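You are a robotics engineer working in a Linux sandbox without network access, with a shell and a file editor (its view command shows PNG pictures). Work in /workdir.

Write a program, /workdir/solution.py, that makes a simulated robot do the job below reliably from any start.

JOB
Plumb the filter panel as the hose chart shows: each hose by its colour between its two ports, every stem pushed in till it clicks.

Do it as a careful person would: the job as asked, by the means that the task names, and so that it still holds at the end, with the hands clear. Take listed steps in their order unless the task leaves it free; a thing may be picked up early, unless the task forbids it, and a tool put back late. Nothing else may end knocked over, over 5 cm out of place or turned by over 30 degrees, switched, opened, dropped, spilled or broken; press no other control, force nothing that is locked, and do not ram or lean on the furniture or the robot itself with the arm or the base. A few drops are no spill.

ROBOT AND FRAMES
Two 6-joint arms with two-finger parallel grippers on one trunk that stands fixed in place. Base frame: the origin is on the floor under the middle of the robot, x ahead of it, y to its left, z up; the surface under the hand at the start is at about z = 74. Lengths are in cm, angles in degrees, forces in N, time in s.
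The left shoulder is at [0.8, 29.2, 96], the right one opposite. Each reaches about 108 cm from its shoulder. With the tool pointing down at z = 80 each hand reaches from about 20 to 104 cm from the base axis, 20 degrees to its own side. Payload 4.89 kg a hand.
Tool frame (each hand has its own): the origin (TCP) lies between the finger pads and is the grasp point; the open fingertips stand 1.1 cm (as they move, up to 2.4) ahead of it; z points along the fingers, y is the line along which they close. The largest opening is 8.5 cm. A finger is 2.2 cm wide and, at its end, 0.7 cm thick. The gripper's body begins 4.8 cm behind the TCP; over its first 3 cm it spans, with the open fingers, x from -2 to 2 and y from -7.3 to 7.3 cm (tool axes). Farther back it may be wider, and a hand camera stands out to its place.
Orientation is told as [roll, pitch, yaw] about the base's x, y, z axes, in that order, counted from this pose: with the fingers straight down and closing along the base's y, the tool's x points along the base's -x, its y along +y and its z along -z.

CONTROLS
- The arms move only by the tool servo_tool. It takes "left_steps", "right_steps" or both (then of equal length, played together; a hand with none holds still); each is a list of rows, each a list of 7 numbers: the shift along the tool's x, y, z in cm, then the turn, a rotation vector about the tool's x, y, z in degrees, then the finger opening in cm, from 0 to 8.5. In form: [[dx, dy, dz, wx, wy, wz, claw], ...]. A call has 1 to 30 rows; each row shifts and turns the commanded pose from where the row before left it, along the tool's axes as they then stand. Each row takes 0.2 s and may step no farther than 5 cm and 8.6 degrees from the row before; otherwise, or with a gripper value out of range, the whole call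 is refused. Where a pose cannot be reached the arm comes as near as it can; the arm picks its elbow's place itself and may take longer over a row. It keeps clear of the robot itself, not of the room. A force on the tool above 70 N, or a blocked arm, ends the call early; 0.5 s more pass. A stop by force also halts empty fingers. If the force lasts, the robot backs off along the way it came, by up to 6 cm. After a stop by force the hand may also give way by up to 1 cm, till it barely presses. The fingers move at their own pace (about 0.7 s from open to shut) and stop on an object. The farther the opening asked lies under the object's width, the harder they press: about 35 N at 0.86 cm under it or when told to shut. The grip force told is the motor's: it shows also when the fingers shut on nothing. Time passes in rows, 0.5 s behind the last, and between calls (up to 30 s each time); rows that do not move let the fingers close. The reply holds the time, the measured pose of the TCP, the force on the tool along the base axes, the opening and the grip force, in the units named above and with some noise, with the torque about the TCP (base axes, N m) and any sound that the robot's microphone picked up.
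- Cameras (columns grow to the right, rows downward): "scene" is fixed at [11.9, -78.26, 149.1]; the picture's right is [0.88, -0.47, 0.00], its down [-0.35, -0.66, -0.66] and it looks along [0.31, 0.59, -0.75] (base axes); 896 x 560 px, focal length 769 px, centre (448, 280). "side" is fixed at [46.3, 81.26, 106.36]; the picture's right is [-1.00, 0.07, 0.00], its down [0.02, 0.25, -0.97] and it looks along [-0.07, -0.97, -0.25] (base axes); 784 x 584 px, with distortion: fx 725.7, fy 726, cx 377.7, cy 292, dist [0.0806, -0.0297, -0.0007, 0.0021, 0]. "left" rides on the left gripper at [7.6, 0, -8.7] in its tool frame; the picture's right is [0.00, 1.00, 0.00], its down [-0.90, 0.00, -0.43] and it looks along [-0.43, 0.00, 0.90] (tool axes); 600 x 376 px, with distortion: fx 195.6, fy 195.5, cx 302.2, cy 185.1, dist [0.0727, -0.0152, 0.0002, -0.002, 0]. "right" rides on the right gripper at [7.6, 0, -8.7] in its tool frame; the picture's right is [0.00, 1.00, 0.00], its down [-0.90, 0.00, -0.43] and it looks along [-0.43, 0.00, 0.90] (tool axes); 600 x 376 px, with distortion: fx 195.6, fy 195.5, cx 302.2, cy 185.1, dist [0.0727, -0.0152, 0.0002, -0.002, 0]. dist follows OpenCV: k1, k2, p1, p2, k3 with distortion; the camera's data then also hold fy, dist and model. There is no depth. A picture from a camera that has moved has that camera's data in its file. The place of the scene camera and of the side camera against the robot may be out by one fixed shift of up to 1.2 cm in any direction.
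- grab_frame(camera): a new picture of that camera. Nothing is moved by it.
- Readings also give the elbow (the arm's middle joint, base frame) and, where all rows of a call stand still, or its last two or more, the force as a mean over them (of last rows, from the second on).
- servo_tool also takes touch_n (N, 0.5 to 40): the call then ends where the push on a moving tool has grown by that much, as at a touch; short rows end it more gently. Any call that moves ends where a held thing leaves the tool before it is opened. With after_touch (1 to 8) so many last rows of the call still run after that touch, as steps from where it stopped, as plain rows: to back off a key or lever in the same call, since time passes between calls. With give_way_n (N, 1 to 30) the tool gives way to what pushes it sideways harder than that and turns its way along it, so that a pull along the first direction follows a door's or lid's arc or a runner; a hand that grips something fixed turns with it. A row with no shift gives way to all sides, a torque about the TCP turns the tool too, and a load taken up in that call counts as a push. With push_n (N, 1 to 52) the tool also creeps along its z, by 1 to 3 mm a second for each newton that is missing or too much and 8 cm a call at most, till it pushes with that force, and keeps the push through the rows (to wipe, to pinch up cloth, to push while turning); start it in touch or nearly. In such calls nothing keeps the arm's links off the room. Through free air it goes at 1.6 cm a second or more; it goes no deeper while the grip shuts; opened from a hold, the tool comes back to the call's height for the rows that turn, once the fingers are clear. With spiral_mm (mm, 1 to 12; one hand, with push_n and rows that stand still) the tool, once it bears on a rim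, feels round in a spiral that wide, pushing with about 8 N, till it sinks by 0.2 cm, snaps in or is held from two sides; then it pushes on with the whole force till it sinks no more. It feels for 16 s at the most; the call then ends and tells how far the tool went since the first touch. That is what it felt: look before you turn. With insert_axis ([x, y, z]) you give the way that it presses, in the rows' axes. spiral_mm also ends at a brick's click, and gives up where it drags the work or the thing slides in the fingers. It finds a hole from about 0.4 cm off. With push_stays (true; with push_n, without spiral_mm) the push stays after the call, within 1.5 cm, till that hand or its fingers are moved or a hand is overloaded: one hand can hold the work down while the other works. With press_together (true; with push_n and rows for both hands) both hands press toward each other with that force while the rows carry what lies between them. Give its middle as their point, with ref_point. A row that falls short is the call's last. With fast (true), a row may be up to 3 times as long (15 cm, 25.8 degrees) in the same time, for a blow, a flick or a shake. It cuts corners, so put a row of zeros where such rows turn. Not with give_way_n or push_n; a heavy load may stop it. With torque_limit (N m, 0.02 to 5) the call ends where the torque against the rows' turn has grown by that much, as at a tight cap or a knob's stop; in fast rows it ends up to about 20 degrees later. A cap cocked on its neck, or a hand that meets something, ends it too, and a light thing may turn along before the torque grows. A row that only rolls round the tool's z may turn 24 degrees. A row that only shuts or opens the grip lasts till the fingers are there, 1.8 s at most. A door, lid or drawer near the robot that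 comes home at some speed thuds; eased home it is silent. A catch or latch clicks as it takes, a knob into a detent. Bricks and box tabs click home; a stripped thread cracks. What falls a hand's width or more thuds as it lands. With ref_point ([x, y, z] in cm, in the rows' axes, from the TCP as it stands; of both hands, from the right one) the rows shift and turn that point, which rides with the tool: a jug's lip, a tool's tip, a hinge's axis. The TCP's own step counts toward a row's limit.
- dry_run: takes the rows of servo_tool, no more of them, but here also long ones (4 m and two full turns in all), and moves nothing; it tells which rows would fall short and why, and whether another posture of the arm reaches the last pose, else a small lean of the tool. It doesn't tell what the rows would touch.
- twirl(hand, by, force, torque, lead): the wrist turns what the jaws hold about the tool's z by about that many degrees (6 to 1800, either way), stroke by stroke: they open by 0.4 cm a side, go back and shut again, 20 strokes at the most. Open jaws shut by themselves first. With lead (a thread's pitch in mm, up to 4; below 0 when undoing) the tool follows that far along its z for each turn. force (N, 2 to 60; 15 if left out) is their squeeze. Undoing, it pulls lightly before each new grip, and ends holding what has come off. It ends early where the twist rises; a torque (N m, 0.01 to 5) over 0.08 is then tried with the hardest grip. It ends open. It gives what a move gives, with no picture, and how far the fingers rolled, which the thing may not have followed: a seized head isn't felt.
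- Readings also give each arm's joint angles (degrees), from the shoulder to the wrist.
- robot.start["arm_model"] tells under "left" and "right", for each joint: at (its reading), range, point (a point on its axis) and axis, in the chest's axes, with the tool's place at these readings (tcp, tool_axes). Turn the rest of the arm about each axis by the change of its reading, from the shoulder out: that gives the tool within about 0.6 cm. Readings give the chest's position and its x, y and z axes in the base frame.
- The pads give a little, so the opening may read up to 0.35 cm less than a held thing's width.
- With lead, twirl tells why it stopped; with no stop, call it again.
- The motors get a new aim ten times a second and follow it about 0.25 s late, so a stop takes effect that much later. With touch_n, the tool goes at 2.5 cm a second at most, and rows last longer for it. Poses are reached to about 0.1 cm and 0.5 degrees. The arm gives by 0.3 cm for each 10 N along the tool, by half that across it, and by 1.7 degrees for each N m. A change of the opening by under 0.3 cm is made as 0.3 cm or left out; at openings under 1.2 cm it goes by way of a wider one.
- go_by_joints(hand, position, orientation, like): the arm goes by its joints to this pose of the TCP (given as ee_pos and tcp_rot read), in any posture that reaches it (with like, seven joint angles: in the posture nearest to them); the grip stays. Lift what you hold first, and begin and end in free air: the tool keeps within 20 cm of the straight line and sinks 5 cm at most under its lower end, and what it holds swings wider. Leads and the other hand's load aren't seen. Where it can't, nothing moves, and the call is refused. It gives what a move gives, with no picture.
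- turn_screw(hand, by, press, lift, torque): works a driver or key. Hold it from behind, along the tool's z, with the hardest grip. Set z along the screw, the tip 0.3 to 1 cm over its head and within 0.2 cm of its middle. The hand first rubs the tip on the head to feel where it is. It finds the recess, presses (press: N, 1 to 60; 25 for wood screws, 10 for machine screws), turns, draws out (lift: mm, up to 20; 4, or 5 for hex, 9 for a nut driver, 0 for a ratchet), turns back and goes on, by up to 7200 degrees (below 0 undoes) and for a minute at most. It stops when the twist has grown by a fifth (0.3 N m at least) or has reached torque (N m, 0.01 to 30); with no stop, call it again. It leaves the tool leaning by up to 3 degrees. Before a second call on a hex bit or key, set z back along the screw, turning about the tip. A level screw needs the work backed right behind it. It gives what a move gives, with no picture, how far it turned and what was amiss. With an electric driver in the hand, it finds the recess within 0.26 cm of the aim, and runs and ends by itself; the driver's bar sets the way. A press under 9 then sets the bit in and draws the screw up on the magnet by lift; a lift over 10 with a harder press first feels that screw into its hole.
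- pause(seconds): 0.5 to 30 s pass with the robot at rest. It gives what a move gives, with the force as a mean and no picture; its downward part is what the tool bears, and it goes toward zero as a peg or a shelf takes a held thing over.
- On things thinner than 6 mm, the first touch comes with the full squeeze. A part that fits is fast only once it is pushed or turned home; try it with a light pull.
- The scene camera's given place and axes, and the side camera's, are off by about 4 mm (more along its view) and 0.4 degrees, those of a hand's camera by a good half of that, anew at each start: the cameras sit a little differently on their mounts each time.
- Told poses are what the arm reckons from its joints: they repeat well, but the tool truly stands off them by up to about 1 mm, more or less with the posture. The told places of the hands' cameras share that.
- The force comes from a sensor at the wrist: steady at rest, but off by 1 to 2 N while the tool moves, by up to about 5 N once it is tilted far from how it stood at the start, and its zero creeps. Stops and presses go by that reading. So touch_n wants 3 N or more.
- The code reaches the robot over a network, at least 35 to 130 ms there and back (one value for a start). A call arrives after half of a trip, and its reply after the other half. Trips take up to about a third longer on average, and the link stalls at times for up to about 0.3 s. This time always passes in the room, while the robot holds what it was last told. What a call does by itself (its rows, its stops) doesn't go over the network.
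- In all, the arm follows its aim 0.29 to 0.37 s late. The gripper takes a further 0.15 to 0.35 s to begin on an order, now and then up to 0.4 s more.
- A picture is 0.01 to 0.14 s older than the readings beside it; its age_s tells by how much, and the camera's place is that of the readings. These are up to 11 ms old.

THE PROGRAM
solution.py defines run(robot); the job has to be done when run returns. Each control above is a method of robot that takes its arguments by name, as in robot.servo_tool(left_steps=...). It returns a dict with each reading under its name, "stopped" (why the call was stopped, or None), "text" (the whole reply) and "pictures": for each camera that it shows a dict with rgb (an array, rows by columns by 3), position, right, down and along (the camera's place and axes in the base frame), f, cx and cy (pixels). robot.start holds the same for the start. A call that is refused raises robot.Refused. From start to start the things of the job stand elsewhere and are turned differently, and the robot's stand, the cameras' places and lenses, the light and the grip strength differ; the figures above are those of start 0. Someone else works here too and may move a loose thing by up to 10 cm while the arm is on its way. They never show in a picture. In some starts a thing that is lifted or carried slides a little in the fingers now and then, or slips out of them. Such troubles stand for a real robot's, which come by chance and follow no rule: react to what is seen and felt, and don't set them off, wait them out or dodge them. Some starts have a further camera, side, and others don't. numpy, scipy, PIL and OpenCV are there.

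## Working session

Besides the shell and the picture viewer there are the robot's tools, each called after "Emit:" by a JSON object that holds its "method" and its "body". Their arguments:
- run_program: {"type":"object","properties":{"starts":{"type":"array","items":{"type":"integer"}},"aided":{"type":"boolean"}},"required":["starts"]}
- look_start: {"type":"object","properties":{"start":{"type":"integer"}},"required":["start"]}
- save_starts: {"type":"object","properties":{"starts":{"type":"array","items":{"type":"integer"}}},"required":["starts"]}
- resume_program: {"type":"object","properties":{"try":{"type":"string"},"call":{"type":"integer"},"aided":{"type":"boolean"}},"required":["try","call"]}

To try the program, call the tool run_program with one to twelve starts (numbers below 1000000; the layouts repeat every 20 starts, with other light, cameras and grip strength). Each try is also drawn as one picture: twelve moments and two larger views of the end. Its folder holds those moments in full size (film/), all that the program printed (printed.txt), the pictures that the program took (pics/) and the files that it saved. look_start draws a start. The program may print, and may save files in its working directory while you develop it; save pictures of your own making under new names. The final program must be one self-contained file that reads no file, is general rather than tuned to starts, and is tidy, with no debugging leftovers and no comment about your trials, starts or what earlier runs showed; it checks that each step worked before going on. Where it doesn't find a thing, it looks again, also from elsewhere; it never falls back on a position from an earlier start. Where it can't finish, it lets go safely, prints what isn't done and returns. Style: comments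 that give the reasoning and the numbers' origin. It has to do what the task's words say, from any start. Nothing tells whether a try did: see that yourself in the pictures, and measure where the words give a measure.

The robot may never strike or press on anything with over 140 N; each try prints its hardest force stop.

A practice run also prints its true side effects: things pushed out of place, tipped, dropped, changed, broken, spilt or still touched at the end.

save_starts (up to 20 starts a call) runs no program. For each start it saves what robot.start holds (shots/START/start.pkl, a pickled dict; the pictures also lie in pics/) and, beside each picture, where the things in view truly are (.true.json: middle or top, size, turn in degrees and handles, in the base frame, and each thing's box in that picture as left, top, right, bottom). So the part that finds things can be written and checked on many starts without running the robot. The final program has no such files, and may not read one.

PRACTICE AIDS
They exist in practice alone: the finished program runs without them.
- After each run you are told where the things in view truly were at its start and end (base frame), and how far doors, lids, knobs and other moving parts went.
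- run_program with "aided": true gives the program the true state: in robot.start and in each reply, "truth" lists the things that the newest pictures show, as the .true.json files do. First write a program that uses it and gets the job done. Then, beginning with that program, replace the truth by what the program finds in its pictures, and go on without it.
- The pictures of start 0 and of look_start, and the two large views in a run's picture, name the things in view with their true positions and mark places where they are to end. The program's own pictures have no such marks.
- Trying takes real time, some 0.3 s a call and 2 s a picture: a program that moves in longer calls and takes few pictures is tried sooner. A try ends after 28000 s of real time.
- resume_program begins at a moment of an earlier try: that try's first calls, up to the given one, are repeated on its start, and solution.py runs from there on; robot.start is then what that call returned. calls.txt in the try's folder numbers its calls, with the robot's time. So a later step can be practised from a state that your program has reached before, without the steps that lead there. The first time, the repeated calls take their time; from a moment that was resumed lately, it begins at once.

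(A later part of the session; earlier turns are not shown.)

Emit:
{"method": "run_program", "body": {"starts": [0,1,2,3,4,5,6,7,8,9], "aided": true}}

```text
start 0: the program ran to its end; ended at 50 s after 36 calls; force stops 0; side effects: none; picture: runs/011_start0/film.png
truly, at the start (base frame, cm): red hose middle [33.3, 30.3, 74.4]; red hose plug middle [30.8, 21.5, 74.7], turned 4.0 degrees; red hose plug middle [34.8, 21.3, 74.7], turned 173.0 degrees; yellow hose middle [40.6, 25.2, 74.4]; yellow hose plug middle [38.5, 16.3, 74.7], turned 5.0 degrees; yellow hose plug middle [42.5, 16.3, 74.7], turned 174.0 degrees; yellow hose middle [51.3, 30.3, 74.4]; yellow hose plug middle [47.6, 22.0, 74.7], turned -5.0 degrees; yellow hose plug middle [51.5, 21.2, 74.7], turned 163.0 degrees; yellow hose middle [65.6, 23.7, 74.4]; yellow hose plug middle [65.1, 14.5, 74.7], turned 15.0 degrees; yellow hose plug middle [69.0, 15.2, 74.7], turned -176.0 degrees; blue hose middle [32.4, -48.6, 74.4]; blue hose plug middle [32.4, -39.4, 74.7], turned 7.0 degrees; blue hose plug middle [36.3, -40.3, 74.7], turned 139.0 degrees; blue hose middle [47.0, -49.9, 74.4]
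truly, at the end (base frame, cm): red hose middle [33.3, 30.3, 74.4]; red hose plug middle [30.8, 21.5, 74.7], turned 4.0 degrees; red hose plug middle [34.8, 21.3, 74.7], turned 173.0 degrees; yellow hose middle [40.6, 25.2, 74.4]; yellow hose plug middle [38.5, 16.3, 74.7], turned 5.0 degrees; yellow hose plug middle [42.5, 16.3, 74.7], turned 174.0 degrees; yellow hose middle [51.3, 30.3, 74.4]; yellow hose plug middle [47.6, 22.0, 74.7], turned -5.0 degrees; yellow hose plug middle [51.5, 21.2, 74.7], turned 163.0 degrees; yellow hose middle [65.6, 23.7, 74.4]; yellow hose plug middle [65.1, 14.5, 74.7], turned 15.0 degrees; yellow hose plug middle [69.0, 15.2, 74.7], turned -176.0 degrees; blue hose middle [32.4, -48.6, 74.4]; blue hose plug middle [32.4, -39.4, 74.7], turned 7.0 degrees; blue hose plug middle [36.3, -40.3, 74.7], turned 139.0 degrees; blue hose middle [47.0, -49.9, 74.4]
left 3 [44.58 -9.78 81.29  2.78] 27 0.15
right 3 [44.61 -9.83 81.34  2.79] 29 0.22

start 1: the program ran to its end; ended at 48 s after 36 calls; force stops 0; side effects: none; picture: runs/011_start1/film.png
truly, at the start (base frame, cm): red hose middle [29.6, 20.4, 74.4]; red hose plug middle [32.9, 11.8, 74.7], turned -146.0 degrees; red hose plug middle [36.2, 14.0, 74.7], turned -148.0 degrees; yellow hose middle [45.7, 34.2, 74.4]; yellow hose plug middle [42.4, 25.7, 74.7], turned 10.0 degrees; yellow hose plug middle [46.3, 25.1, 74.7], turned 163.0 degrees; yellow hose middle [56.3, 35.6, 75.1]; yellow hose plug middle [47.7, 32.7, 75.3], turned -74.0 degrees; yellow hose plug middle [49.2, 29.9, 74.7], turned -64.0 degrees; yellow hose middle [59.5, 36.6, 74.7]; yellow hose plug middle [66.7, 32.0, 75.0], turned 35.0 degrees; yellow hose plug middle [65.3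, 30.2, 74.7], turned 35.0 degrees; blue hose middle [41.4, -40.3, 74.4]; blue hose plug middle [38.2, -31.7, 74.7], turned 16.0 degrees; blue hose plug middle [42.1, -31.1, 74.7], turned 75.0 degrees; blue hose middle [48.2, -42.0, 74.4]
truly, at the end (base frame, cm): red hose middle [29.6, 20.4, 74.4]; red hose plug middle [32.9, 11.8, 74.7], turned -146.0 degrees; red hose plug middle [36.2, 14.0, 74.7], turned -148.0 degrees; yellow hose middle [45.7, 34.2, 74.4]; yellow hose plug middle [42.4, 25.7, 74.7], turned 10.0 degrees; yellow hose plug middle [46.3, 25.1, 74.7], turned 163.0 degrees; yellow hose middle [56.3, 35.6, 75.1]; yellow hose plug middle [47.7, 32.7, 75.3], turned -74.0 degrees; yellow hose plug middle [49.2, 29.9, 74.7], turned -64.0 degrees; yellow hose middle [59.5, 36.6, 74.7]; yellow hose plug middle [66.7, 32.0, 75.0], turned 35.0 degrees; yellow hose plug middle [65.3, 30.2, 74.7], turned 35.0 degrees; blue hose middle [41.4, -40.3, 74.4]; blue hose plug middle [38.2, -31.7, 74.7], turned 16.0 degrees; blue hose plug middle [42.1, -31.1, 74.7], turned 75.0 degrees; blue hose middle [48.2, -42.0, 74.4]
left 3 [53.39 -4.52 81.3  -7.64] 27 0.2
right 3 [53.35 -4.62 81.05 -7.68] 26 0.31

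start 2: the program ran to its end; ended at 50 s after 36 calls; force stops 0; side effects: none; picture: runs/011_start2/film.png
truly, at the start (base frame, cm): red hose middle [37.4, 26.3, 74.4]; red hose plug middle [38.7, 17.3, 74.7], turned 28.0 degrees; red hose plug middle [42.5, 18.7, 74.7], turned -164.0 degrees; yellow hose middle [48.1, 25.8, 74.4]; yellow hose plug middle [46.3, 16.8, 74.7], turned 7.0 degrees; yellow hose plug middle [50.3, 16.9, 74.7], turned 176.0 degrees; yellow hose middle [55.5, 28.9, 74.4]; yellow hose plug middle [55.8, 19.8, 74.7], turned 20.0 degrees; yellow hose plug middle [59.7, 20.8, 74.7], turned -171.0 degrees; yellow hose middle [72.4, 25.9, 74.4]; yellow hose plug middle [67.1, 18.4, 74.7], turned -16.0 degrees; yellow hose plug middle [70.8, 16.9, 74.7], turned 152.0 degrees; blue hose middle [35.9, -39.0, 74.4]; blue hose plug middle [36.2, -29.9, 74.7], turned 5.0 degrees; blue hose plug middle [40.1, -30.9, 74.7], turned 139.0 degrees; blue hose middle [53.4, -48.7, 74.4]
truly, at the end (base frame, cm): red hose middle [37.4, 26.3, 74.4]; red hose plug middle [38.7, 17.3, 74.7], turned 28.0 degrees; red hose plug middle [42.5, 18.7, 74.7], turned -164.0 degrees; yellow hose middle [48.1, 25.8, 74.4]; yellow hose plug middle [46.3, 16.8, 74.7], turned 7.0 degrees; yellow hose plug middle [50.3, 16.9, 74.7], turned 176.0 degrees; yellow hose middle [55.5, 28.9, 74.4]; yellow hose plug middle [55.8, 19.8, 74.7], turned 20.0 degrees; yellow hose plug middle [59.7, 20.8, 74.7], turned -171.0 degrees; yellow hose middle [72.4, 25.9, 74.4]; yellow hose plug middle [67.1, 18.4, 74.7], turned -16.0 degrees; yellow hose plug middle [70.8, 16.9, 74.7], turned 152.0 degrees; blue hose middle [35.9, -39.0, 74.4]; blue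 hose plug middle [36.2, -29.9, 74.7], turned 5.0 degrees; blue hose plug middle [40.1, -30.9, 74.7], turned 139.0 degrees; blue hose middle [53.4, -48.7, 74.4]
left 3 [57.38 -9.26 81.4   4.16] 25 0.2
right 3 [57.46 -9.15 81.15  4.31] 29 0.21

start 3: the program ran to its end; ended at 54 s after 36 calls; force stops 0; side effects: none; picture: runs/011_start3/film.png
truly, at the start (base frame, cm): red hose middle [37.0, 34.2, 74.4]; red hose plug middle [39.8, 25.5, 74.7], turned 37.0 degrees; red hose plug middle [43.2, 27.6, 74.7], turned -154.0 degrees; yellow hose middle [46.5, 35.0, 74.4]; yellow hose plug middle [48.4, 26.1, 74.7], turned 31.0 degrees; yellow hose plug middle [52.1, 27.8, 74.7], turned -161.0 degrees; yellow hose middle [59.8, 31.4, 74.4]; yellow hose plug middle [57.5, 22.5, 74.7], turned 4.0 degrees; yellow hose plug middle [61.5, 22.4, 74.7], turned 173.0 degrees; yellow hose middle [68.5, 34.4, 74.4]; yellow hose plug middle [66.2, 25.5, 74.7], turned 4.0 degrees; yellow hose plug middle [70.2, 25.4, 74.7], turned 172.0 degrees; blue hose middle [46.8, -39.9, 74.4]; blue hose plug middle [42.3, -31.8, 74.7], turned 177.0 degrees; blue hose plug middle [46.0, -30.9, 74.7], turned -164.0 degrees; blue hose middle [54.4, -44.6, 74.7]
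truly, at the end (base frame, cm): red hose middle [37.0, 34.2, 74.4]; red hose plug middle [39.8, 25.5, 74.7], turned 37.0 degrees; red hose plug middle [43.2, 27.6, 74.7], turned -154.0 degrees; yellow hose middle [46.5, 35.0, 74.4]; yellow hose plug middle [48.4, 26.1, 74.7], turned 31.0 degrees; yellow hose plug middle [52.1, 27.8, 74.7], turned -161.0 degrees; yellow hose middle [59.8, 31.4, 74.4]; yellow hose plug middle [57.5, 22.5, 74.7], turned 4.0 degrees; yellow hose plug middle [61.5, 22.4, 74.7], turned 173.0 degrees; yellow hose middle [68.5, 34.4, 74.4]; yellow hose plug middle [66.2, 25.5, 74.7], turned 4.0 degrees; yellow hose plug middle [70.2, 25.4, 74.7], turned 172.0 degrees; blue hose middle [46.8, -39.9, 74.4]; blue hose plug middle [42.3, -31.8, 74.7], turned 177.0 degrees; blue hose plug middle [46.0, -30.9, 74.7], turned -164.0 degrees; blue hose middle [54.4, -44.6, 74.7]
left 3 [54.98 -3.57 81.28  2.33] 28 0.23
right 3 [55.05 -3.48 81.36  2.29] 30 0.25

start 4: the program ran to its end; ended at 49 s after 36 calls; force stops 0; side effects: none; picture: runs/011_start4/film.png
truly, at the start (base frame, cm): red hose middle [40.9, 27.9, 74.4]; red hose plug middle [45.4, 19.9, 74.7], turned 47.0 degrees; red hose plug middle [48.0, 22.3, 74.7], turned -146.0 degrees; yellow hose middle [65.9, 20.2, 75.1]; yellow hose plug middle [60.8, 12.0, 76.2], turned -178.0 degrees; yellow hose plug middle [56.2, 18.8, 74.7], turned 105.0 degrees; yellow hose middle [68.6, 32.5, 74.4]; yellow hose plug middle [62.6, 25.8, 74.7], turned 147.0 degrees; yellow hose plug middle [65.0, 24.2, 74.7], turned -38.0 degrees; yellow hose middle [81.9, 28.5, 74.5]; yellow hose plug middle [80.6, 18.6, 74.8], turned -107.0 degrees; yellow hose plug middle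 [73.0, 24.0, 74.8], turned -138.0 degrees; blue hose middle [52.0, -42.4, 74.4]; blue hose plug middle [45.3, -36.3, 74.7], turned 34.0 degrees; blue hose plug middle [48.7, -33.7, 74.7], turned 35.0 degrees; blue hose middle [58.6, -42.4, 74.6]
truly, at the end (base frame, cm): red hose middle [40.9, 27.9, 74.4]; red hose plug middle [45.4, 19.9, 74.7], turned 47.0 degrees; red hose plug middle [48.0, 22.3, 74.7], turned -146.0 degrees; yellow hose middle [65.9, 20.2, 75.1]; yellow hose plug middle [60.8, 12.0, 76.2], turned -178.0 degrees; yellow hose plug middle [56.2, 18.8, 74.7], turned 105.0 degrees; yellow hose middle [68.6, 32.5, 74.4]; yellow hose plug middle [62.6, 25.8, 74.7], turned 147.0 degrees; yellow hose plug middle [65.0, 24.2, 74.7], turned -38.0 degrees; yellow hose middle [81.9, 28.5, 74.5]; yellow hose plug middle [80.6, 18.6, 74.8], turned -107.0 degrees; yellow hose plug middle [73.0, 24.0, 74.8], turned -138.0 degrees; blue hose middle [52.0, -42.4, 74.4]; blue hose plug middle [45.3, -36.3, 74.7], turned 34.0 degrees; blue hose plug middle [48.7, -33.7, 74.7], turned 35.0 degrees; blue hose middle [58.6, -42.4, 74.6]
left 3 [57.63 -4.46 81.4  -8.36] 30 0.24
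right 3 [57.61 -4.38 81.23 -8.31] 31 0.36

start 5: the program ran to its end; ended at 52 s after 36 calls; force stops 0; side effects: none; picture: runs/011_start5/film.png
truly, at the start (base frame, cm): red hose middle [35.6, 29.4, 74.4]; red hose plug middle [38.1, 20.7, 74.7], turned -154.0 degrees; red hose plug middle [41.6, 22.6, 74.7], turned -154.0 degrees; yellow hose middle [49.2, 29.3, 74.4]; yellow hose plug middle [46.1, 20.7, 74.7], turned -1.0 degrees; yellow hose plug middle [50.1, 20.2, 74.7], turned 167.0 degrees; yellow hose middle [70.7, 18.7, 75.0]; yellow hose plug middle [69.0, 10.0, 74.7], turned 0.0 degrees; yellow hose plug middle [73.0, 9.8, 74.7], turned -177.0 degrees; yellow hose middle [70.0, 27.6, 74.4]; yellow hose plug middle [68.9, 18.6, 74.7], turned 9.0 degrees; yellow hose plug middle [72.9, 19.0, 74.7], turned 2.0 degrees; blue hose middle [41.3, -45.3, 74.4]; blue hose plug middle [41.2, -36.2, 74.7], turned 8.0 degrees; blue hose plug middle [45.1, -37.0, 74.7], turned 140.0 degrees; blue hose middle [51.4, -46.3, 74.4]
truly, at the end (base frame, cm): red hose middle [35.6, 29.4, 74.4]; red hose plug middle [38.1, 20.7, 74.7], turned -154.0 degrees; red hose plug middle [41.6, 22.6, 74.7], turned -154.0 degrees; yellow hose middle [49.2, 29.3, 74.4]; yellow hose plug middle [46.1, 20.7, 74.7], turned -1.0 degrees; yellow hose plug middle [50.1, 20.2, 74.7], turned 167.0 degrees; yellow hose middle [70.7, 18.7, 75.0]; yellow hose plug middle [69.0, 10.0, 74.7], turned 0.0 degrees; yellow hose plug middle [73.0, 9.8, 74.7], turned -177.0 degrees; yellow hose middle [70.0, 27.6, 74.4]; yellow hose plug middle [68.9, 18.6, 74.7], turned 9.0 degrees; yellow hose plug middle [72.9, 19.0, 74.7], turned 2.0 degrees; blue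 hose middle [41.3, -45.3, 74.4]; blue hose plug middle [41.2, -36.2, 74.7], turned 8.0 degrees; blue hose plug middle [45.1, -37.0, 74.7], turned 140.0 degrees; blue hose middle [51.4, -46.3, 74.4]
left 3 [ 52.23 -10.21  81.5    4.88] 26 0.27
right 3 [ 52.23 -10.27  81.35   4.73] 30 0.19

start 6: the program ran to its end; ended at 48 s after 36 calls; force stops 0; side effects: none; picture: runs/011_start6/film.png
truly, at the start (base frame, cm): red hose middle [31.1, 35.1, 74.4]; red hose plug middle [27.1, 26.9, 74.7], turned -7.0 degrees; red hose plug middle [31.0, 25.9, 74.7], turned 162.0 degrees; yellow hose middle [40.4, 35.0, 74.4]; yellow hose plug middle [38.0, 26.2, 74.7], turned 3.0 degrees; yellow hose plug middle [42.0, 26.0, 74.7], turned 172.0 degrees; yellow hose middle [50.2, 33.2, 74.4]; yellow hose plug middle [47.5, 24.5, 74.7], turned 1.0 degrees; yellow hose plug middle [51.4, 24.1, 74.7], turned 169.0 degrees; yellow hose middle [68.2, 29.6, 74.4]; yellow hose plug middle [66.8, 20.6, 74.7], turned 10.0 degrees; yellow hose plug middle [70.8, 20.9, 74.7], turned 178.0 degrees; blue hose middle [37.0, -42.5, 74.4]; blue hose plug middle [31.5, -35.2, 74.7], turned 44.0 degrees; blue hose plug middle [35.1, -33.6, 74.7], turned 178.0 degrees; blue hose middle [44.1, -40.9, 74.4]
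truly, at the end (base frame, cm): red hose middle [31.1, 35.1, 74.4]; red hose plug middle [27.1, 26.9, 74.7], turned -7.0 degrees; red hose plug middle [31.0, 25.9, 74.7], turned 162.0 degrees; yellow hose middle [40.4, 35.0, 74.4]; yellow hose plug middle [38.0, 26.2, 74.7], turned 3.0 degrees; yellow hose plug middle [42.0, 26.0, 74.7], turned 172.0 degrees; yellow hose middle [50.2, 33.2, 74.4]; yellow hose plug middle [47.5, 24.5, 74.7], turned 1.0 degrees; yellow hose plug middle [51.4, 24.1, 74.7], turned 169.0 degrees; yellow hose middle [68.2, 29.6, 74.4]; yellow hose plug middle [66.8, 20.6, 74.7], turned 10.0 degrees; yellow hose plug middle [70.8, 20.9, 74.7], turned 178.0 degrees; blue hose middle [37.0, -42.5, 74.4]; blue hose plug middle [31.5, -35.2, 74.7], turned 44.0 degrees; blue hose plug middle [35.1, -33.6, 74.7], turned 178.0 degrees; blue hose middle [44.1, -40.9, 74.4]
left 3 [42.96 -5.1  81.2  11.5 ] 30 0.33
odd None [-0.1  3.3 -1.9  1.4  0.3  0. ] [ 1.34  0.46  0.92  0.   -0.3   0.1 ]
right 3 [43.   -4.97 81.27 11.96] 30 0.15

start 7: the program ran to its end; ended at 58 s after 36 calls; force stops 0; side effects: none; picture: runs/011_start7/film.png
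truly, at the start (base frame, cm): red hose middle [48.7, 50.1, 74.4]; red hose plug middle [51.0, 41.3, 74.7], turned 38.0 degrees; red hose plug middle [54.6, 43.1, 74.7], turned 175.0 degrees; yellow hose middle [55.8, 38.3, 74.4]; yellow hose plug middle [51.1, 30.3, 74.7], turned 7.0 degrees; yellow hose plug middle [55.0, 30.7, 74.7], turned -175.0 degrees; yellow hose middle [67.5, 50.0, 74.4]; yellow hose plug middle [65.7, 41.1, 74.7], turned 7.0 degrees; yellow hose plug middle [69.7, 41.2, 74.7], turned 176.0 degrees; yellow hose middle [77.4, 49.8, 74.4]; yellow hose plug middle [78.3, 40.7, 74.7], turned 24.0 degrees; yellow hose plug middle [82.1, 42.0, 74.7], turned -167.0 degrees; blue hose middle [54.7, -20.4, 74.4]; blue hose plug middle [52.5, -11.5, 74.7], turned 20.0 degrees; blue hose plug middle [56.5, -11.4, 74.7], turned 152.0 degrees; blue hose middle [62.2, -25.1, 74.4]
truly, at the end (base frame, cm): red hose middle [48.7, 50.1, 74.4]; red hose plug middle [51.0, 41.3, 74.7], turned 38.0 degrees; red hose plug middle [54.6, 43.1, 74.7], turned 175.0 degrees; yellow hose middle [55.8, 38.3, 74.4]; yellow hose plug middle [51.1, 30.3, 74.7], turned 7.0 degrees; yellow hose plug middle [55.0, 30.7, 74.7], turned -175.0 degrees; yellow hose middle [67.5, 50.0, 74.4]; yellow hose plug middle [65.7, 41.1, 74.7], turned 7.0 degrees; yellow hose plug middle [69.7, 41.2, 74.7], turned 176.0 degrees; yellow hose middle [77.4, 49.8, 74.4]; yellow hose plug middle [78.3, 40.7, 74.7], turned 24.0 degrees; yellow hose plug middle [82.1, 42.0, 74.7], turned -167.0 degrees; blue hose middle [54.7, -20.4, 74.4]; blue hose plug middle [52.5, -11.5, 74.7], turned 20.0 degrees; blue hose plug middle [56.5, -11.4, 74.7], turned 152.0 degrees; blue hose middle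 [62.2, -25.1, 74.4]
left 3 [69.3  11.31 81.16 -0.34] 28 0.24
right 3 [6.929e+01 1.125e+01 8.122e+01 4.000e-02] 28 0.19

start 8: the program ran to its end; ended at 48 s after 36 calls; force stops 0; side effects: none; picture: runs/011_start8/film.png
truly, at the start (base frame, cm): red hose middle [41.2, 40.9, 74.4]; red hose plug middle [38.7, 32.2, 74.7], turned 3.0 degrees; red hose plug middle [42.7, 31.9, 74.7], turned 172.0 degrees; yellow hose middle [47.6, 41.0, 74.4]; yellow hose plug middle [46.2, 32.0, 74.7], turned 10.0 degrees; yellow hose plug middle [50.2, 32.2, 74.7], turned 178.0 degrees; yellow hose middle [58.2, 41.7, 74.4]; yellow hose plug middle [54.9, 33.2, 74.7], turned -1.0 degrees; yellow hose plug middle [58.4, 32.7, 74.7], turned 56.0 degrees; yellow hose middle [72.3, 44.8, 74.5]; yellow hose plug middle [73.4, 35.6, 74.8], turned -94.0 degrees; yellow hose plug middle [67.9, 36.6, 74.8], turned -97.0 degrees; blue hose middle [43.2, -30.6, 74.4]; blue hose plug middle [41.4, -21.7, 74.7], turned 18.0 degrees; blue hose plug middle [45.4, -21.7, 74.7], turned 150.0 degrees; blue hose middle [50.4, -34.1, 74.4]
truly, at the end (base frame, cm): red hose middle [41.2, 40.9, 74.4]; red hose plug middle [38.7, 32.2, 74.7], turned 3.0 degrees; red hose plug middle [42.7, 31.9, 74.7], turned 172.0 degrees; yellow hose middle [47.6, 41.0, 74.4]; yellow hose plug middle [46.2, 32.0, 74.7], turned 10.0 degrees; yellow hose plug middle [50.2, 32.2, 74.7], turned 178.0 degrees; yellow hose middle [58.2, 41.7, 74.4]; yellow hose plug middle [54.9, 33.2, 74.7], turned -1.0 degrees; yellow hose plug middle [58.4, 32.7, 74.7], turned 56.0 degrees; yellow hose middle [72.3, 44.8, 74.5]; yellow hose plug middle [73.4, 35.6, 74.8], turned -94.0 degrees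; yellow hose plug middle [67.9, 36.6, 74.8], turned -97.0 degrees; blue hose middle [43.2, -30.6, 74.4]; blue hose plug middle [41.4, -21.7, 74.7], turned 18.0 degrees; blue hose plug middle [45.4, -21.7, 74.7], turned 150.0 degrees; blue hose middle [50.4, -34.1, 74.4]
left 3 [53.42  4.48 81.24  1.15] 30 0.18
right 3 [53.29  4.57 81.2   1.27] 30 0.18

start 9: the program ran to its end; ended at 53 s after 36 calls; force stops 0; side effects: none; picture: runs/011_start9/film.png
truly, at the start (base frame, cm): red hose middle [42.8, 45.8, 74.4]; red hose plug middle [43.2, 36.7, 74.7], turned 22.0 degrees; red hose plug middle [47.1, 37.8, 74.7], turned -169.0 degrees; yellow hose middle [54.0, 45.8, 74.4]; yellow hose plug middle [52.7, 36.8, 74.7], turned 10.0 degrees; yellow hose plug middle [56.6, 37.0, 74.7], turned 178.0 degrees; yellow hose middle [64.5, 43.5, 74.4]; yellow hose plug middle [62.5, 34.6, 74.7], turned 6.0 degrees; yellow hose plug middle [66.5, 34.6, 74.7], turned 174.0 degrees; yellow hose middle [85.5, 33.0, 74.4]; yellow hose plug middle [81.2, 25.0, 74.7], turned -10.0 degrees; yellow hose plug middle [85.0, 23.8, 74.7], turned 158.0 degrees; blue hose middle [41.8, -30.5, 74.4]; blue hose plug middle [42.6, -21.4, 74.7], turned 1.0 degrees; blue hose plug middle [46.5, -22.6, 74.7], turned 133.0 degrees; blue hose middle [55.8, -30.6, 74.4]
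truly, at the end (base frame, cm): red hose middle [42.8, 45.8, 74.4]; red hose plug middle [43.2, 36.7, 74.7], turned 22.0 degrees; red hose plug middle [47.1, 37.8, 74.7], turned -169.0 degrees; yellow hose middle [54.0, 45.8, 74.4]; yellow hose plug middle [52.7, 36.8, 74.7], turned 10.0 degrees; yellow hose plug middle [56.6, 37.0, 74.7], turned 178.0 degrees; yellow hose middle [64.5, 43.5, 74.4]; yellow hose plug middle [62.5, 34.6, 74.7], turned 6.0 degrees; yellow hose plug middle [66.5, 34.6, 74.7], turned 174.0 degrees; yellow hose middle [85.5, 33.0, 74.4]; yellow hose plug middle [81.2, 25.0, 74.7], turned -10.0 degrees; yellow hose plug middle [85.0, 23.8, 74.7], turned 158.0 degrees; blue hose middle [41.8, -30.5, 74.4]; blue hose plug middle [42.6, -21.4, 74.7], turned 1.0 degrees; blue hose plug middle [46.5, -22.6, 74.7], turned 133.0 degrees; blue hose middle [55.8, -30.6, 74.4]
left 3 [63.94  4.72 81.18 -7.4 ] 26 0.08
right 3 [63.98  4.74 81.18 -7.27] 26 0.11
```

Emit:
{"method": "run_program", "body": {"starts": [10,11,12,13,14,15,16,17,18,19], "aided": true}}

```text
start 10: the program ran to its end; ended at 51 s after 36 calls; force stops 0; side effects: none; picture: runs/012_start10/film.png
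truly, at the start (base frame, cm): red hose middle [49.6, 29.4, 74.7]; red hose plug middle [45.7, 21.0, 74.7], turned -39.0 degrees; red hose plug middle [42.0, 24.1, 74.8], turned -64.0 degrees; yellow hose middle [54.9, 26.6, 74.4]; yellow hose plug middle [55.4, 17.7, 74.7], turned -169.0 degrees; yellow hose plug middle [57.3, 18.0, 74.7], turned 8.0 degrees; yellow hose middle [61.3, 27.6, 74.4]; yellow hose plug middle [61.6, 18.4, 74.7], turned 21.0 degrees; yellow hose plug middle [65.3, 19.5, 74.7], turned 18.0 degrees; yellow hose middle [73.9, 27.1, 74.4]; yellow hose plug middle [69.7, 19.0, 74.7], turned -9.0 degrees; yellow hose plug middle [73.6, 18.0, 74.7], turned 160.0 degrees; blue hose middle [49.6, -46.4, 74.4]; blue hose plug middle [47.8, -37.5, 74.7], turned 9.0 degrees; blue hose plug middle [51.8, -37.5, 74.7], turned 168.0 degrees; blue hose middle [56.5, -49.5, 74.5]
truly, at the end (base frame, cm): red hose middle [49.6, 29.4, 74.7]; red hose plug middle [45.7, 21.0, 74.7], turned -39.0 degrees; red hose plug middle [42.0, 24.1, 74.8], turned -64.0 degrees; yellow hose middle [54.9, 26.6, 74.4]; yellow hose plug middle [55.4, 17.7, 74.7], turned -169.0 degrees; yellow hose plug middle [57.3, 18.0, 74.7], turned 8.0 degrees; yellow hose middle [61.3, 27.6, 74.4]; yellow hose plug middle [61.6, 18.4, 74.7], turned 21.0 degrees; yellow hose plug middle [65.3, 19.5, 74.7], turned 18.0 degrees; yellow hose middle [73.9, 27.1, 74.4]; yellow hose plug middle [69.7, 19.0, 74.7], turned -9.0 degrees; yellow hose plug middle [73.6, 18.0, 74.7], turned 160.0 degrees; blue hose middle [49.6, -46.4, 74.4]; blue hose plug middle [47.8, -37.5, 74.7], turned 9.0 degrees; blue hose plug middle [51.8, -37.5, 74.7], turned 168.0 degrees; blue hose middle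 [56.5, -49.5, 74.5]
left 3 [60.09 -9.85 81.24 11.66] 25 0.22
right 3 [60.15 -9.85 81.2  12.39] 27 0.18

start 11: the program ran to its end; ended at 51 s after 36 calls; force stops 0; side effects: none; picture: runs/012_start11/film.png
truly, at the start (base frame, cm): red hose middle [44.6, 38.4, 74.4]; red hose plug middle [41.0, 30.1, 74.7], turned -4.0 degrees; red hose plug middle [44.9, 29.3, 74.7], turned 164.0 degrees; yellow hose middle [55.4, 46.5, 74.4]; yellow hose plug middle [54.2, 37.5, 74.7], turned 11.0 degrees; yellow hose plug middle [58.2, 37.8, 74.7], turned 179.0 degrees; yellow hose middle [64.5, 41.3, 74.4]; yellow hose plug middle [62.0, 32.5, 74.7], turned 3.0 degrees; yellow hose plug middle [66.0, 32.3, 74.7], turned 171.0 degrees; yellow hose middle [73.1, 41.0, 74.4]; yellow hose plug middle [70.9, 32.2, 74.7], turned 5.0 degrees; yellow hose plug middle [74.9, 32.1, 74.7], turned 173.0 degrees; blue hose middle [48.5, -34.6, 74.4]; blue hose plug middle [46.8, -25.6, 74.7], turned 17.0 degrees; blue hose plug middle [50.8, -25.7, 74.7], turned 149.0 degrees; blue hose middle [56.7, -32.9, 74.4]
truly, at the end (base frame, cm): red hose middle [44.6, 38.4, 74.4]; red hose plug middle [41.0, 30.1, 74.7], turned -4.0 degrees; red hose plug middle [44.9, 29.3, 74.7], turned 164.0 degrees; yellow hose middle [55.4, 46.5, 74.4]; yellow hose plug middle [54.2, 37.5, 74.7], turned 11.0 degrees; yellow hose plug middle [58.2, 37.8, 74.7], turned 179.0 degrees; yellow hose middle [64.5, 41.3, 74.4]; yellow hose plug middle [62.0, 32.5, 74.7], turned 3.0 degrees; yellow hose plug middle [66.0, 32.3, 74.7], turned 171.0 degrees; yellow hose middle [73.1, 41.0, 74.4]; yellow hose plug middle [70.9, 32.2, 74.7], turned 5.0 degrees; yellow hose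 plug middle [74.9, 32.1, 74.7], turned 173.0 degrees; blue hose middle [48.5, -34.6, 74.4]; blue hose plug middle [46.8, -25.6, 74.7], turned 17.0 degrees; blue hose plug middle [50.8, -25.7, 74.7], turned 149.0 degrees; blue hose middle [56.7, -32.9, 74.4]
left 3 [60.18  4.52 81.28  4.95] 28 0.22
right 3 [60.16  4.49 81.14  4.77] 27 0.17

start 12: the program ran to its end; ended at 51 s after 36 calls; force stops 0; side effects: none; picture: runs/012_start12/film.png
truly, at the start (base frame, cm): red hose middle [32.2, 35.2, 74.4]; red hose plug middle [29.0, 26.6, 74.7], turned -2.0 degrees; red hose plug middle [32.9, 26.1, 74.7], turned 167.0 degrees; yellow hose middle [39.5, 31.9, 74.4]; yellow hose plug middle [37.2, 23.0, 74.7], turned 4.0 degrees; yellow hose plug middle [41.2, 22.9, 74.7], turned 172.0 degrees; yellow hose middle [53.2, 32.7, 74.4]; yellow hose plug middle [46.6, 26.1, 74.7], turned -29.0 degrees; yellow hose plug middle [50.5, 24.0, 74.7], turned -11.0 degrees; yellow hose middle [59.8, 33.9, 74.7]; yellow hose plug middle [53.8, 27.2, 74.7], turned -54.0 degrees; yellow hose plug middle [56.2, 25.6, 74.7], turned -36.0 degrees; blue hose middle [26.5, -41.5, 74.4]; blue hose plug middle [27.6, -32.4, 74.7], turned 0.0 degrees; blue hose plug middle [31.4, -33.8, 74.7], turned 132.0 degrees; blue hose middle [43.7, -45.1, 74.4]
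truly, at the end (base frame, cm): red hose middle [32.2, 35.2, 74.4]; red hose plug middle [29.0, 26.6, 74.7], turned -2.0 degrees; red hose plug middle [32.9, 26.1, 74.7], turned 167.0 degrees; yellow hose middle [39.5, 31.9, 74.4]; yellow hose plug middle [37.2, 23.0, 74.7], turned 4.0 degrees; yellow hose plug middle [41.2, 22.9, 74.7], turned 172.0 degrees; yellow hose middle [53.2, 32.7, 74.4]; yellow hose plug middle [46.6, 26.1, 74.7], turned -29.0 degrees; yellow hose plug middle [50.5, 24.0, 74.7], turned -11.0 degrees; yellow hose middle [59.8, 33.9, 74.7]; yellow hose plug middle [53.8, 27.2, 74.7], turned -54.0 degrees; yellow hose plug middle [56.2, 25.6, 74.7], turned -36.0 degrees; blue hose middle [26.5, -41.5, 74.4]; blue hose plug middle [27.6, -32.4, 74.7], turned 0.0 degrees; blue hose plug middle [31.4, -33.8, 74.7], turned 132.0 degrees; blue hose middle [43.7, -45.1, 74.4]
left 3 [45.44 -4.48 81.34 -6.99] 29 0.23
right 3 [45.3  -4.45 81.25 -7.11] 27 0.15

start 13: the program ran to its end; ended at 51 s after 34 calls; force stops 0; side effects: none; picture: runs/012_start13/film.png
truly, at the start (base frame, cm): red hose middle [62.4, 38.2, 74.4]; red hose plug middle [59.1, 29.7, 74.7], turned -2.0 degrees; red hose plug middle [63.1, 29.1, 74.7], turned 167.0 degrees; yellow hose middle [73.3, 38.9, 74.4]; yellow hose plug middle [68.9, 30.9, 74.7], turned -10.0 degrees; yellow hose plug middle [72.8, 29.8, 74.7], turned 159.0 degrees; yellow hose middle [79.7, 36.6, 74.4]; yellow hose plug middle [77.8, 27.8, 74.7], turned 177.0 degrees; yellow hose plug middle [81.8, 27.6, 74.7], turned 174.0 degrees; yellow hose middle [86.7, 40.1, 74.4]; yellow hose plug middle [86.6, 30.9, 74.7], turned 17.0 degrees; yellow hose plug middle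 [90.5, 31.9, 74.7], turned -172.0 degrees; blue hose middle [59.9, -36.9, 74.4]; blue hose plug middle [57.0, -28.3, 74.7], turned 26.0 degrees; blue hose plug middle [60.9, -27.9, 74.7], turned 157.0 degrees; blue hose middle [75.6, -37.6, 74.4]
truly, at the end (base frame, cm): red hose middle [62.4, 38.2, 74.4]; red hose plug middle [59.1, 29.7, 74.7], turned -2.0 degrees; red hose plug middle [63.1, 29.1, 74.7], turned 167.0 degrees; yellow hose middle [73.3, 38.9, 74.4]; yellow hose plug middle [68.9, 30.9, 74.7], turned -10.0 degrees; yellow hose plug middle [72.8, 29.8, 74.7], turned 159.0 degrees; yellow hose middle [79.7, 36.6, 74.4]; yellow hose plug middle [77.8, 27.8, 74.7], turned 177.0 degrees; yellow hose plug middle [81.8, 27.6, 74.7], turned 174.0 degrees; yellow hose middle [86.7, 40.1, 74.4]; yellow hose plug middle [86.6, 30.9, 74.7], turned 17.0 degrees; yellow hose plug middle [90.5, 31.9, 74.7], turned -172.0 degrees; blue hose middle [59.9, -36.9, 74.4]; blue hose plug middle [57.0, -28.3, 74.7], turned 26.0 degrees; blue hose plug middle [60.9, -27.9, 74.7], turned 157.0 degrees; blue hose middle [75.6, -37.6, 74.4]
left 3 [ 78.02  -0.27  81.26 -12.94] 28 0.27
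right 3 [ 78.01  -0.34  81.28 -12.48] 30 0.14

start 14: the program ran to its end; ended at 47 s after 36 calls; force stops 0; side effects: none; picture: runs/012_start14/film.png
truly, at the start (base frame, cm): red hose middle [31.3, 29.5, 74.4]; red hose plug middle [31.6, 20.4, 74.7], turned 21.0 degrees; red hose plug middle [35.5, 21.3, 74.7], turned -170.0 degrees; yellow hose middle [48.2, 28.7, 74.4]; yellow hose plug middle [43.9, 20.7, 74.7], turned -9.0 degrees; yellow hose plug middle [47.8, 19.6, 74.7], turned 161.0 degrees; yellow hose middle [54.3, 25.2, 74.4]; yellow hose plug middle [52.3, 16.3, 74.7], turned 6.0 degrees; yellow hose plug middle [56.3, 16.3, 74.7], turned 176.0 degrees; yellow hose middle [70.3, 28.7, 74.4]; yellow hose plug middle [65.0, 21.3, 74.7], turned -17.0 degrees; yellow hose plug middle [68.7, 19.7, 74.7], turned 152.0 degrees; blue hose middle [37.2, -44.8, 74.4]; blue hose plug middle [37.6, -35.7, 74.7], turned 4.0 degrees; blue hose plug middle [41.5, -36.7, 74.7], turned 136.0 degrees; blue hose middle [48.2, -46.5, 74.4]
truly, at the end (base frame, cm): red hose middle [31.3, 29.5, 74.4]; red hose plug middle [31.6, 20.4, 74.7], turned 21.0 degrees; red hose plug middle [35.5, 21.3, 74.7], turned -170.0 degrees; yellow hose middle [48.2, 28.7, 74.4]; yellow hose plug middle [43.9, 20.7, 74.7], turned -9.0 degrees; yellow hose plug middle [47.8, 19.6, 74.7], turned 161.0 degrees; yellow hose middle [54.3, 25.2, 74.4]; yellow hose plug middle [52.3, 16.3, 74.7], turned 6.0 degrees; yellow hose plug middle [56.3, 16.3, 74.7], turned 176.0 degrees; yellow hose middle [70.3, 28.7, 74.4]; yellow hose plug middle [65.0, 21.3, 74.7], turned -17.0 degrees; yellow hose plug middle [68.7, 19.7, 74.7], turned 152.0 degrees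; blue hose middle [37.2, -44.8, 74.4]; blue hose plug middle [37.6, -35.7, 74.7], turned 4.0 degrees; blue hose plug middle [41.5, -36.7, 74.7], turned 136.0 degrees; blue hose middle [48.2, -46.5, 74.4]
left 3 [ 55.54 -10.05  80.99  -7.18] 26 0.18
right 3 [ 55.52 -10.02  81.27  -6.97] 26 0.2

start 15: the program ran to its end; ended at 50 s after 36 calls; force stops 0; side effects: none; picture: runs/012_start15/film.png
truly, at the start (base frame, cm): red hose middle [49.1, 26.9, 74.4]; red hose plug middle [48.7, 17.8, 74.7], turned 16.0 degrees; red hose plug middle [52.6, 18.5, 74.7], turned -175.0 degrees; yellow hose middle [60.1, 37.5, 74.4]; yellow hose plug middle [58.9, 28.5, 74.7], turned 11.0 degrees; yellow hose plug middle [62.9, 28.8, 74.7], turned 179.0 degrees; yellow hose middle [68.5, 37.4, 74.4]; yellow hose plug middle [66.8, 28.5, 74.7], turned 8.0 degrees; yellow hose plug middle [70.8, 28.6, 74.7], turned 176.0 degrees; yellow hose middle [84.4, 38.6, 74.4]; yellow hose plug middle [79.5, 30.9, 74.7], turned -14.0 degrees; yellow hose plug middle [83.3, 29.6, 74.7], turned 155.0 degrees; blue hose middle [50.4, -26.4, 74.4]; blue hose plug middle [51.6, -17.6, 74.7], turned -19.0 degrees; blue hose plug middle [53.6, -18.1, 74.7], turned 167.0 degrees; blue hose middle [55.4, -34.7, 74.4]
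truly, at the end (base frame, cm): red hose middle [49.1, 26.9, 74.4]; red hose plug middle [48.7, 17.8, 74.7], turned 16.0 degrees; red hose plug middle [52.6, 18.5, 74.7], turned -175.0 degrees; yellow hose middle [60.1, 37.5, 74.4]; yellow hose plug middle [58.9, 28.5, 74.7], turned 11.0 degrees; yellow hose plug middle [62.9, 28.8, 74.7], turned 179.0 degrees; yellow hose middle [68.5, 37.4, 74.4]; yellow hose plug middle [66.8, 28.5, 74.7], turned 8.0 degrees; yellow hose plug middle [70.8, 28.6, 74.7], turned 176.0 degrees; yellow hose middle [84.4, 38.6, 74.4]; yellow hose plug middle [79.5, 30.9, 74.7], turned -14.0 degrees; yellow hose plug middle [83.3, 29.6, 74.7], turned 155.0 degrees; blue hose middle [50.4, -26.4, 74.4]; blue hose plug middle [51.6, -17.6, 74.7], turned -19.0 degrees; blue hose plug middle [53.6, -18.1, 74.7], turned 167.0 degrees; blue hose middle [55.4, -34.7, 74.4]
left 3 [69.88  1.02 81.14  3.96] 26 0.15
right 3 [69.9   0.97 81.36  3.97] 26 0.11

start 16: the program ran to its end; ended at 50 s after 36 calls; force stops 0; side effects: none; picture: runs/012_start16/film.png
truly, at the start (base frame, cm): red hose middle [42.4, 37.5, 74.4]; red hose plug middle [38.0, 29.5, 74.7], turned -10.0 degrees; red hose plug middle [41.9, 28.3, 74.7], turned 159.0 degrees; yellow hose middle [49.4, 40.6, 74.4]; yellow hose plug middle [46.4, 32.0, 74.7], turned -1.0 degrees; yellow hose plug middle [50.4, 31.5, 74.7], turned 168.0 degrees; yellow hose middle [59.2, 38.8, 74.4]; yellow hose plug middle [56.2, 30.2, 74.7], turned -1.0 degrees; yellow hose plug middle [60.1, 29.7, 74.7], turned 168.0 degrees; yellow hose middle [75.0, 37.5, 74.4]; yellow hose plug middle [69.9, 29.9, 74.7], turned -15.0 degrees; yellow hose plug middle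 [73.7, 28.5, 74.7], turned 153.0 degrees; blue hose middle [44.9, -41.6, 74.4]; blue hose plug middle [44.6, -32.5, 74.7], turned 8.0 degrees; blue hose plug middle [48.6, -33.3, 74.7], turned 140.0 degrees; blue hose middle [56.5, -39.2, 74.6]
truly, at the end (base frame, cm): red hose middle [42.4, 37.5, 74.4]; red hose plug middle [38.0, 29.5, 74.7], turned -10.0 degrees; red hose plug middle [41.9, 28.3, 74.7], turned 159.0 degrees; yellow hose middle [49.4, 40.6, 74.4]; yellow hose plug middle [46.4, 32.0, 74.7], turned -1.0 degrees; yellow hose plug middle [50.4, 31.5, 74.7], turned 168.0 degrees; yellow hose middle [59.2, 38.8, 74.4]; yellow hose plug middle [56.2, 30.2, 74.7], turned -1.0 degrees; yellow hose plug middle [60.1, 29.7, 74.7], turned 168.0 degrees; yellow hose middle [75.0, 37.5, 74.4]; yellow hose plug middle [69.9, 29.9, 74.7], turned -15.0 degrees; yellow hose plug middle [73.7, 28.5, 74.7], turned 153.0 degrees; blue hose middle [44.9, -41.6, 74.4]; blue hose plug middle [44.6, -32.5, 74.7], turned 8.0 degrees; blue hose plug middle [48.6, -33.3, 74.7], turned 140.0 degrees; blue hose middle [56.5, -39.2, 74.6]
left 3 [54.42 -0.3  81.33 -9.51] 30 0.19
right 3 [54.43 -0.25 81.3  -9.62] 29 0.16

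start 17: the program ran to its end; ended at 54 s after 36 calls; force stops 0; side effects: none; picture: runs/012_start17/film.png
truly, at the start (base frame, cm): red hose middle [35.3, 20.6, 74.4]; red hose plug middle [38.3, 11.9, 74.7], turned -148.0 degrees; red hose plug middle [41.7, 14.0, 74.7], turned -151.0 degrees; yellow hose middle [45.0, 32.0, 74.4]; yellow hose plug middle [47.7, 23.3, 74.7], turned 36.0 degrees; yellow hose plug middle [51.2, 25.3, 74.7], turned -156.0 degrees; yellow hose middle [60.2, 34.5, 74.4]; yellow hose plug middle [56.6, 26.1, 74.7], turned -5.0 degrees; yellow hose plug middle [60.6, 25.4, 74.7], turned 164.0 degrees; yellow hose middle [71.3, 32.6, 74.4]; yellow hose plug middle [68.2, 24.1, 74.7], turned -1.0 degrees; yellow hose plug middle [72.2, 23.5, 74.7], turned 167.0 degrees; blue hose middle [40.9, -42.5, 74.4]; blue hose plug middle [38.3, -33.7, 74.7], turned 23.0 degrees; blue hose plug middle [42.3, -33.4, 74.7], turned 155.0 degrees; blue hose middle [55.2, -42.9, 74.4]
truly, at the end (base frame, cm): red hose middle [35.3, 20.6, 74.4]; red hose plug middle [38.3, 11.9, 74.7], turned -148.0 degrees; red hose plug middle [41.7, 14.0, 74.7], turned -151.0 degrees; yellow hose middle [45.0, 32.0, 74.4]; yellow hose plug middle [47.7, 23.3, 74.7], turned 36.0 degrees; yellow hose plug middle [51.2, 25.3, 74.7], turned -156.0 degrees; yellow hose middle [60.2, 34.5, 74.4]; yellow hose plug middle [56.6, 26.1, 74.7], turned -5.0 degrees; yellow hose plug middle [60.6, 25.4, 74.7], turned 164.0 degrees; yellow hose middle [71.3, 32.6, 74.4]; yellow hose plug middle [68.2, 24.1, 74.7], turned -1.0 degrees; yellow hose plug middle [72.2, 23.5, 74.7], turned 167.0 degrees; blue hose middle [40.9, -42.5, 74.4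]; blue hose plug middle [38.3, -33.7, 74.7], turned 23.0 degrees; blue hose plug middle [42.3, -33.4, 74.7], turned 155.0 degrees; blue hose middle [55.2, -42.9, 74.4]
left 3 [60.5  -5.21 81.28 12.16] 24 0.07
right 3 [60.47 -5.13 81.17 12.23] 29 0.26

start 18: the program ran to its end; ended at 55 s after 36 calls; force stops 0; side effects: none; picture: runs/012_start18/film.png
truly, at the start (base frame, cm): red hose middle [40.0, 38.7, 74.4]; red hose plug middle [33.2, 32.7, 74.7], turned -16.0 degrees; red hose plug middle [36.6, 30.2, 74.7], turned 143.0 degrees; yellow hose middle [45.2, 37.3, 74.9]; yellow hose plug middle [43.5, 28.5, 74.7], turned -69.0 degrees; yellow hose plug middle [46.0, 28.4, 74.7], turned -80.0 degrees; yellow hose middle [51.3, 36.8, 74.4]; yellow hose plug middle [51.3, 27.6, 74.7], turned 20.0 degrees; yellow hose plug middle [55.2, 28.5, 74.7], turned -173.0 degrees; yellow hose middle [59.7, 39.3, 74.4]; yellow hose plug middle [62.5, 30.7, 74.7], turned 37.0 degrees; yellow hose plug middle [66.0, 32.7, 74.7], turned -155.0 degrees; blue hose middle [37.5, -39.4, 74.5]; blue hose plug middle [39.8, -30.7, 75.2], turned 39.0 degrees; blue hose plug middle [43.0, -32.1, 74.7], turned 154.0 degrees; blue hose middle [37.6, -29.4, 74.4]
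truly, at the end (base frame, cm): red hose middle [40.0, 38.7, 74.4]; red hose plug middle [33.2, 32.7, 74.7], turned -16.0 degrees; red hose plug middle [36.6, 30.2, 74.7], turned 143.0 degrees; yellow hose middle [45.2, 37.3, 74.9]; yellow hose plug middle [43.5, 28.5, 74.7], turned -69.0 degrees; yellow hose plug middle [46.0, 28.4, 74.7], turned -80.0 degrees; yellow hose middle [51.3, 36.8, 74.4]; yellow hose plug middle [51.3, 27.6, 74.7], turned 20.0 degrees; yellow hose plug middle [55.2, 28.5, 74.7], turned -173.0 degrees; yellow hose middle [59.7, 39.3, 74.4]; yellow hose plug middle [62.5, 30.7, 74.7], turned 37.0 degrees; yellow hose plug middle [66.0, 32.7, 74.7], turned -155.0 degrees; blue hose middle [37.5, -39.4, 74.5]; blue hose plug middle [39.8, -30.7, 75.2], turned 39.0 degrees; blue hose plug middle [43.0, -32.1, 74.7], turned 154.0 degrees; blue hose middle [37.6, -29.4, 74.4]
left 3 [55.38  0.76 81.25 -6.35] 27 0.18
right 3 [55.43  0.79 81.3  -5.94] 27 0.14

start 19: the program ran to its end; ended at 51 s after 36 calls; force stops 0; side effects: none; picture: runs/012_start19/film.png
truly, at the start (base frame, cm): red hose middle [43.4, 32.2, 74.4]; red hose plug middle [40.8, 23.4, 74.7], turned 3.0 degrees; red hose plug middle [44.8, 23.2, 74.7], turned 172.0 degrees; yellow hose middle [55.8, 44.3, 74.4]; yellow hose plug middle [51.7, 36.2, 74.7], turned -8.0 degrees; yellow hose plug middle [55.6, 35.2, 74.7], turned 161.0 degrees; yellow hose middle [63.7, 45.2, 74.4]; yellow hose plug middle [59.9, 36.9, 74.7], turned -6.0 degrees; yellow hose plug middle [63.8, 36.1, 74.7], turned 162.0 degrees; yellow hose middle [75.3, 41.7, 74.4]; yellow hose plug middle [76.8, 32.7, 74.7], turned 28.0 degrees; yellow hose plug middle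 [80.5, 34.3, 74.7], turned -163.0 degrees; blue hose middle [48.5, -34.9, 74.4]; blue hose plug middle [47.3, -25.8, 74.7], turned 15.0 degrees; blue hose plug middle [51.2, -26.2, 74.7], turned 146.0 degrees; blue hose middle [59.3, -33.7, 74.4]
truly, at the end (base frame, cm): red hose middle [43.4, 32.2, 74.4]; red hose plug middle [40.8, 23.4, 74.7], turned 3.0 degrees; red hose plug middle [44.8, 23.2, 74.7], turned 172.0 degrees; yellow hose middle [55.8, 44.3, 74.4]; yellow hose plug middle [51.7, 36.2, 74.7], turned -8.0 degrees; yellow hose plug middle [55.6, 35.2, 74.7], turned 161.0 degrees; yellow hose middle [63.7, 45.2, 74.4]; yellow hose plug middle [59.9, 36.9, 74.7], turned -6.0 degrees; yellow hose plug middle [63.8, 36.1, 74.7], turned 162.0 degrees; yellow hose middle [75.3, 41.7, 74.4]; yellow hose plug middle [76.8, 32.7, 74.7], turned 28.0 degrees; yellow hose plug middle [80.5, 34.3, 74.7], turned -163.0 degrees; blue hose middle [48.5, -34.9, 74.4]; blue hose plug middle [47.3, -25.8, 74.7], turned 15.0 degrees; blue hose plug middle [51.2, -26.2, 74.7], turned 146.0 degrees; blue hose middle [59.3, -33.7, 74.4]
left 3 [64.76  5.41 81.34  6.06] 27 0.19
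right 3 [64.74  5.35 81.26  6.48] 27 0.26
```

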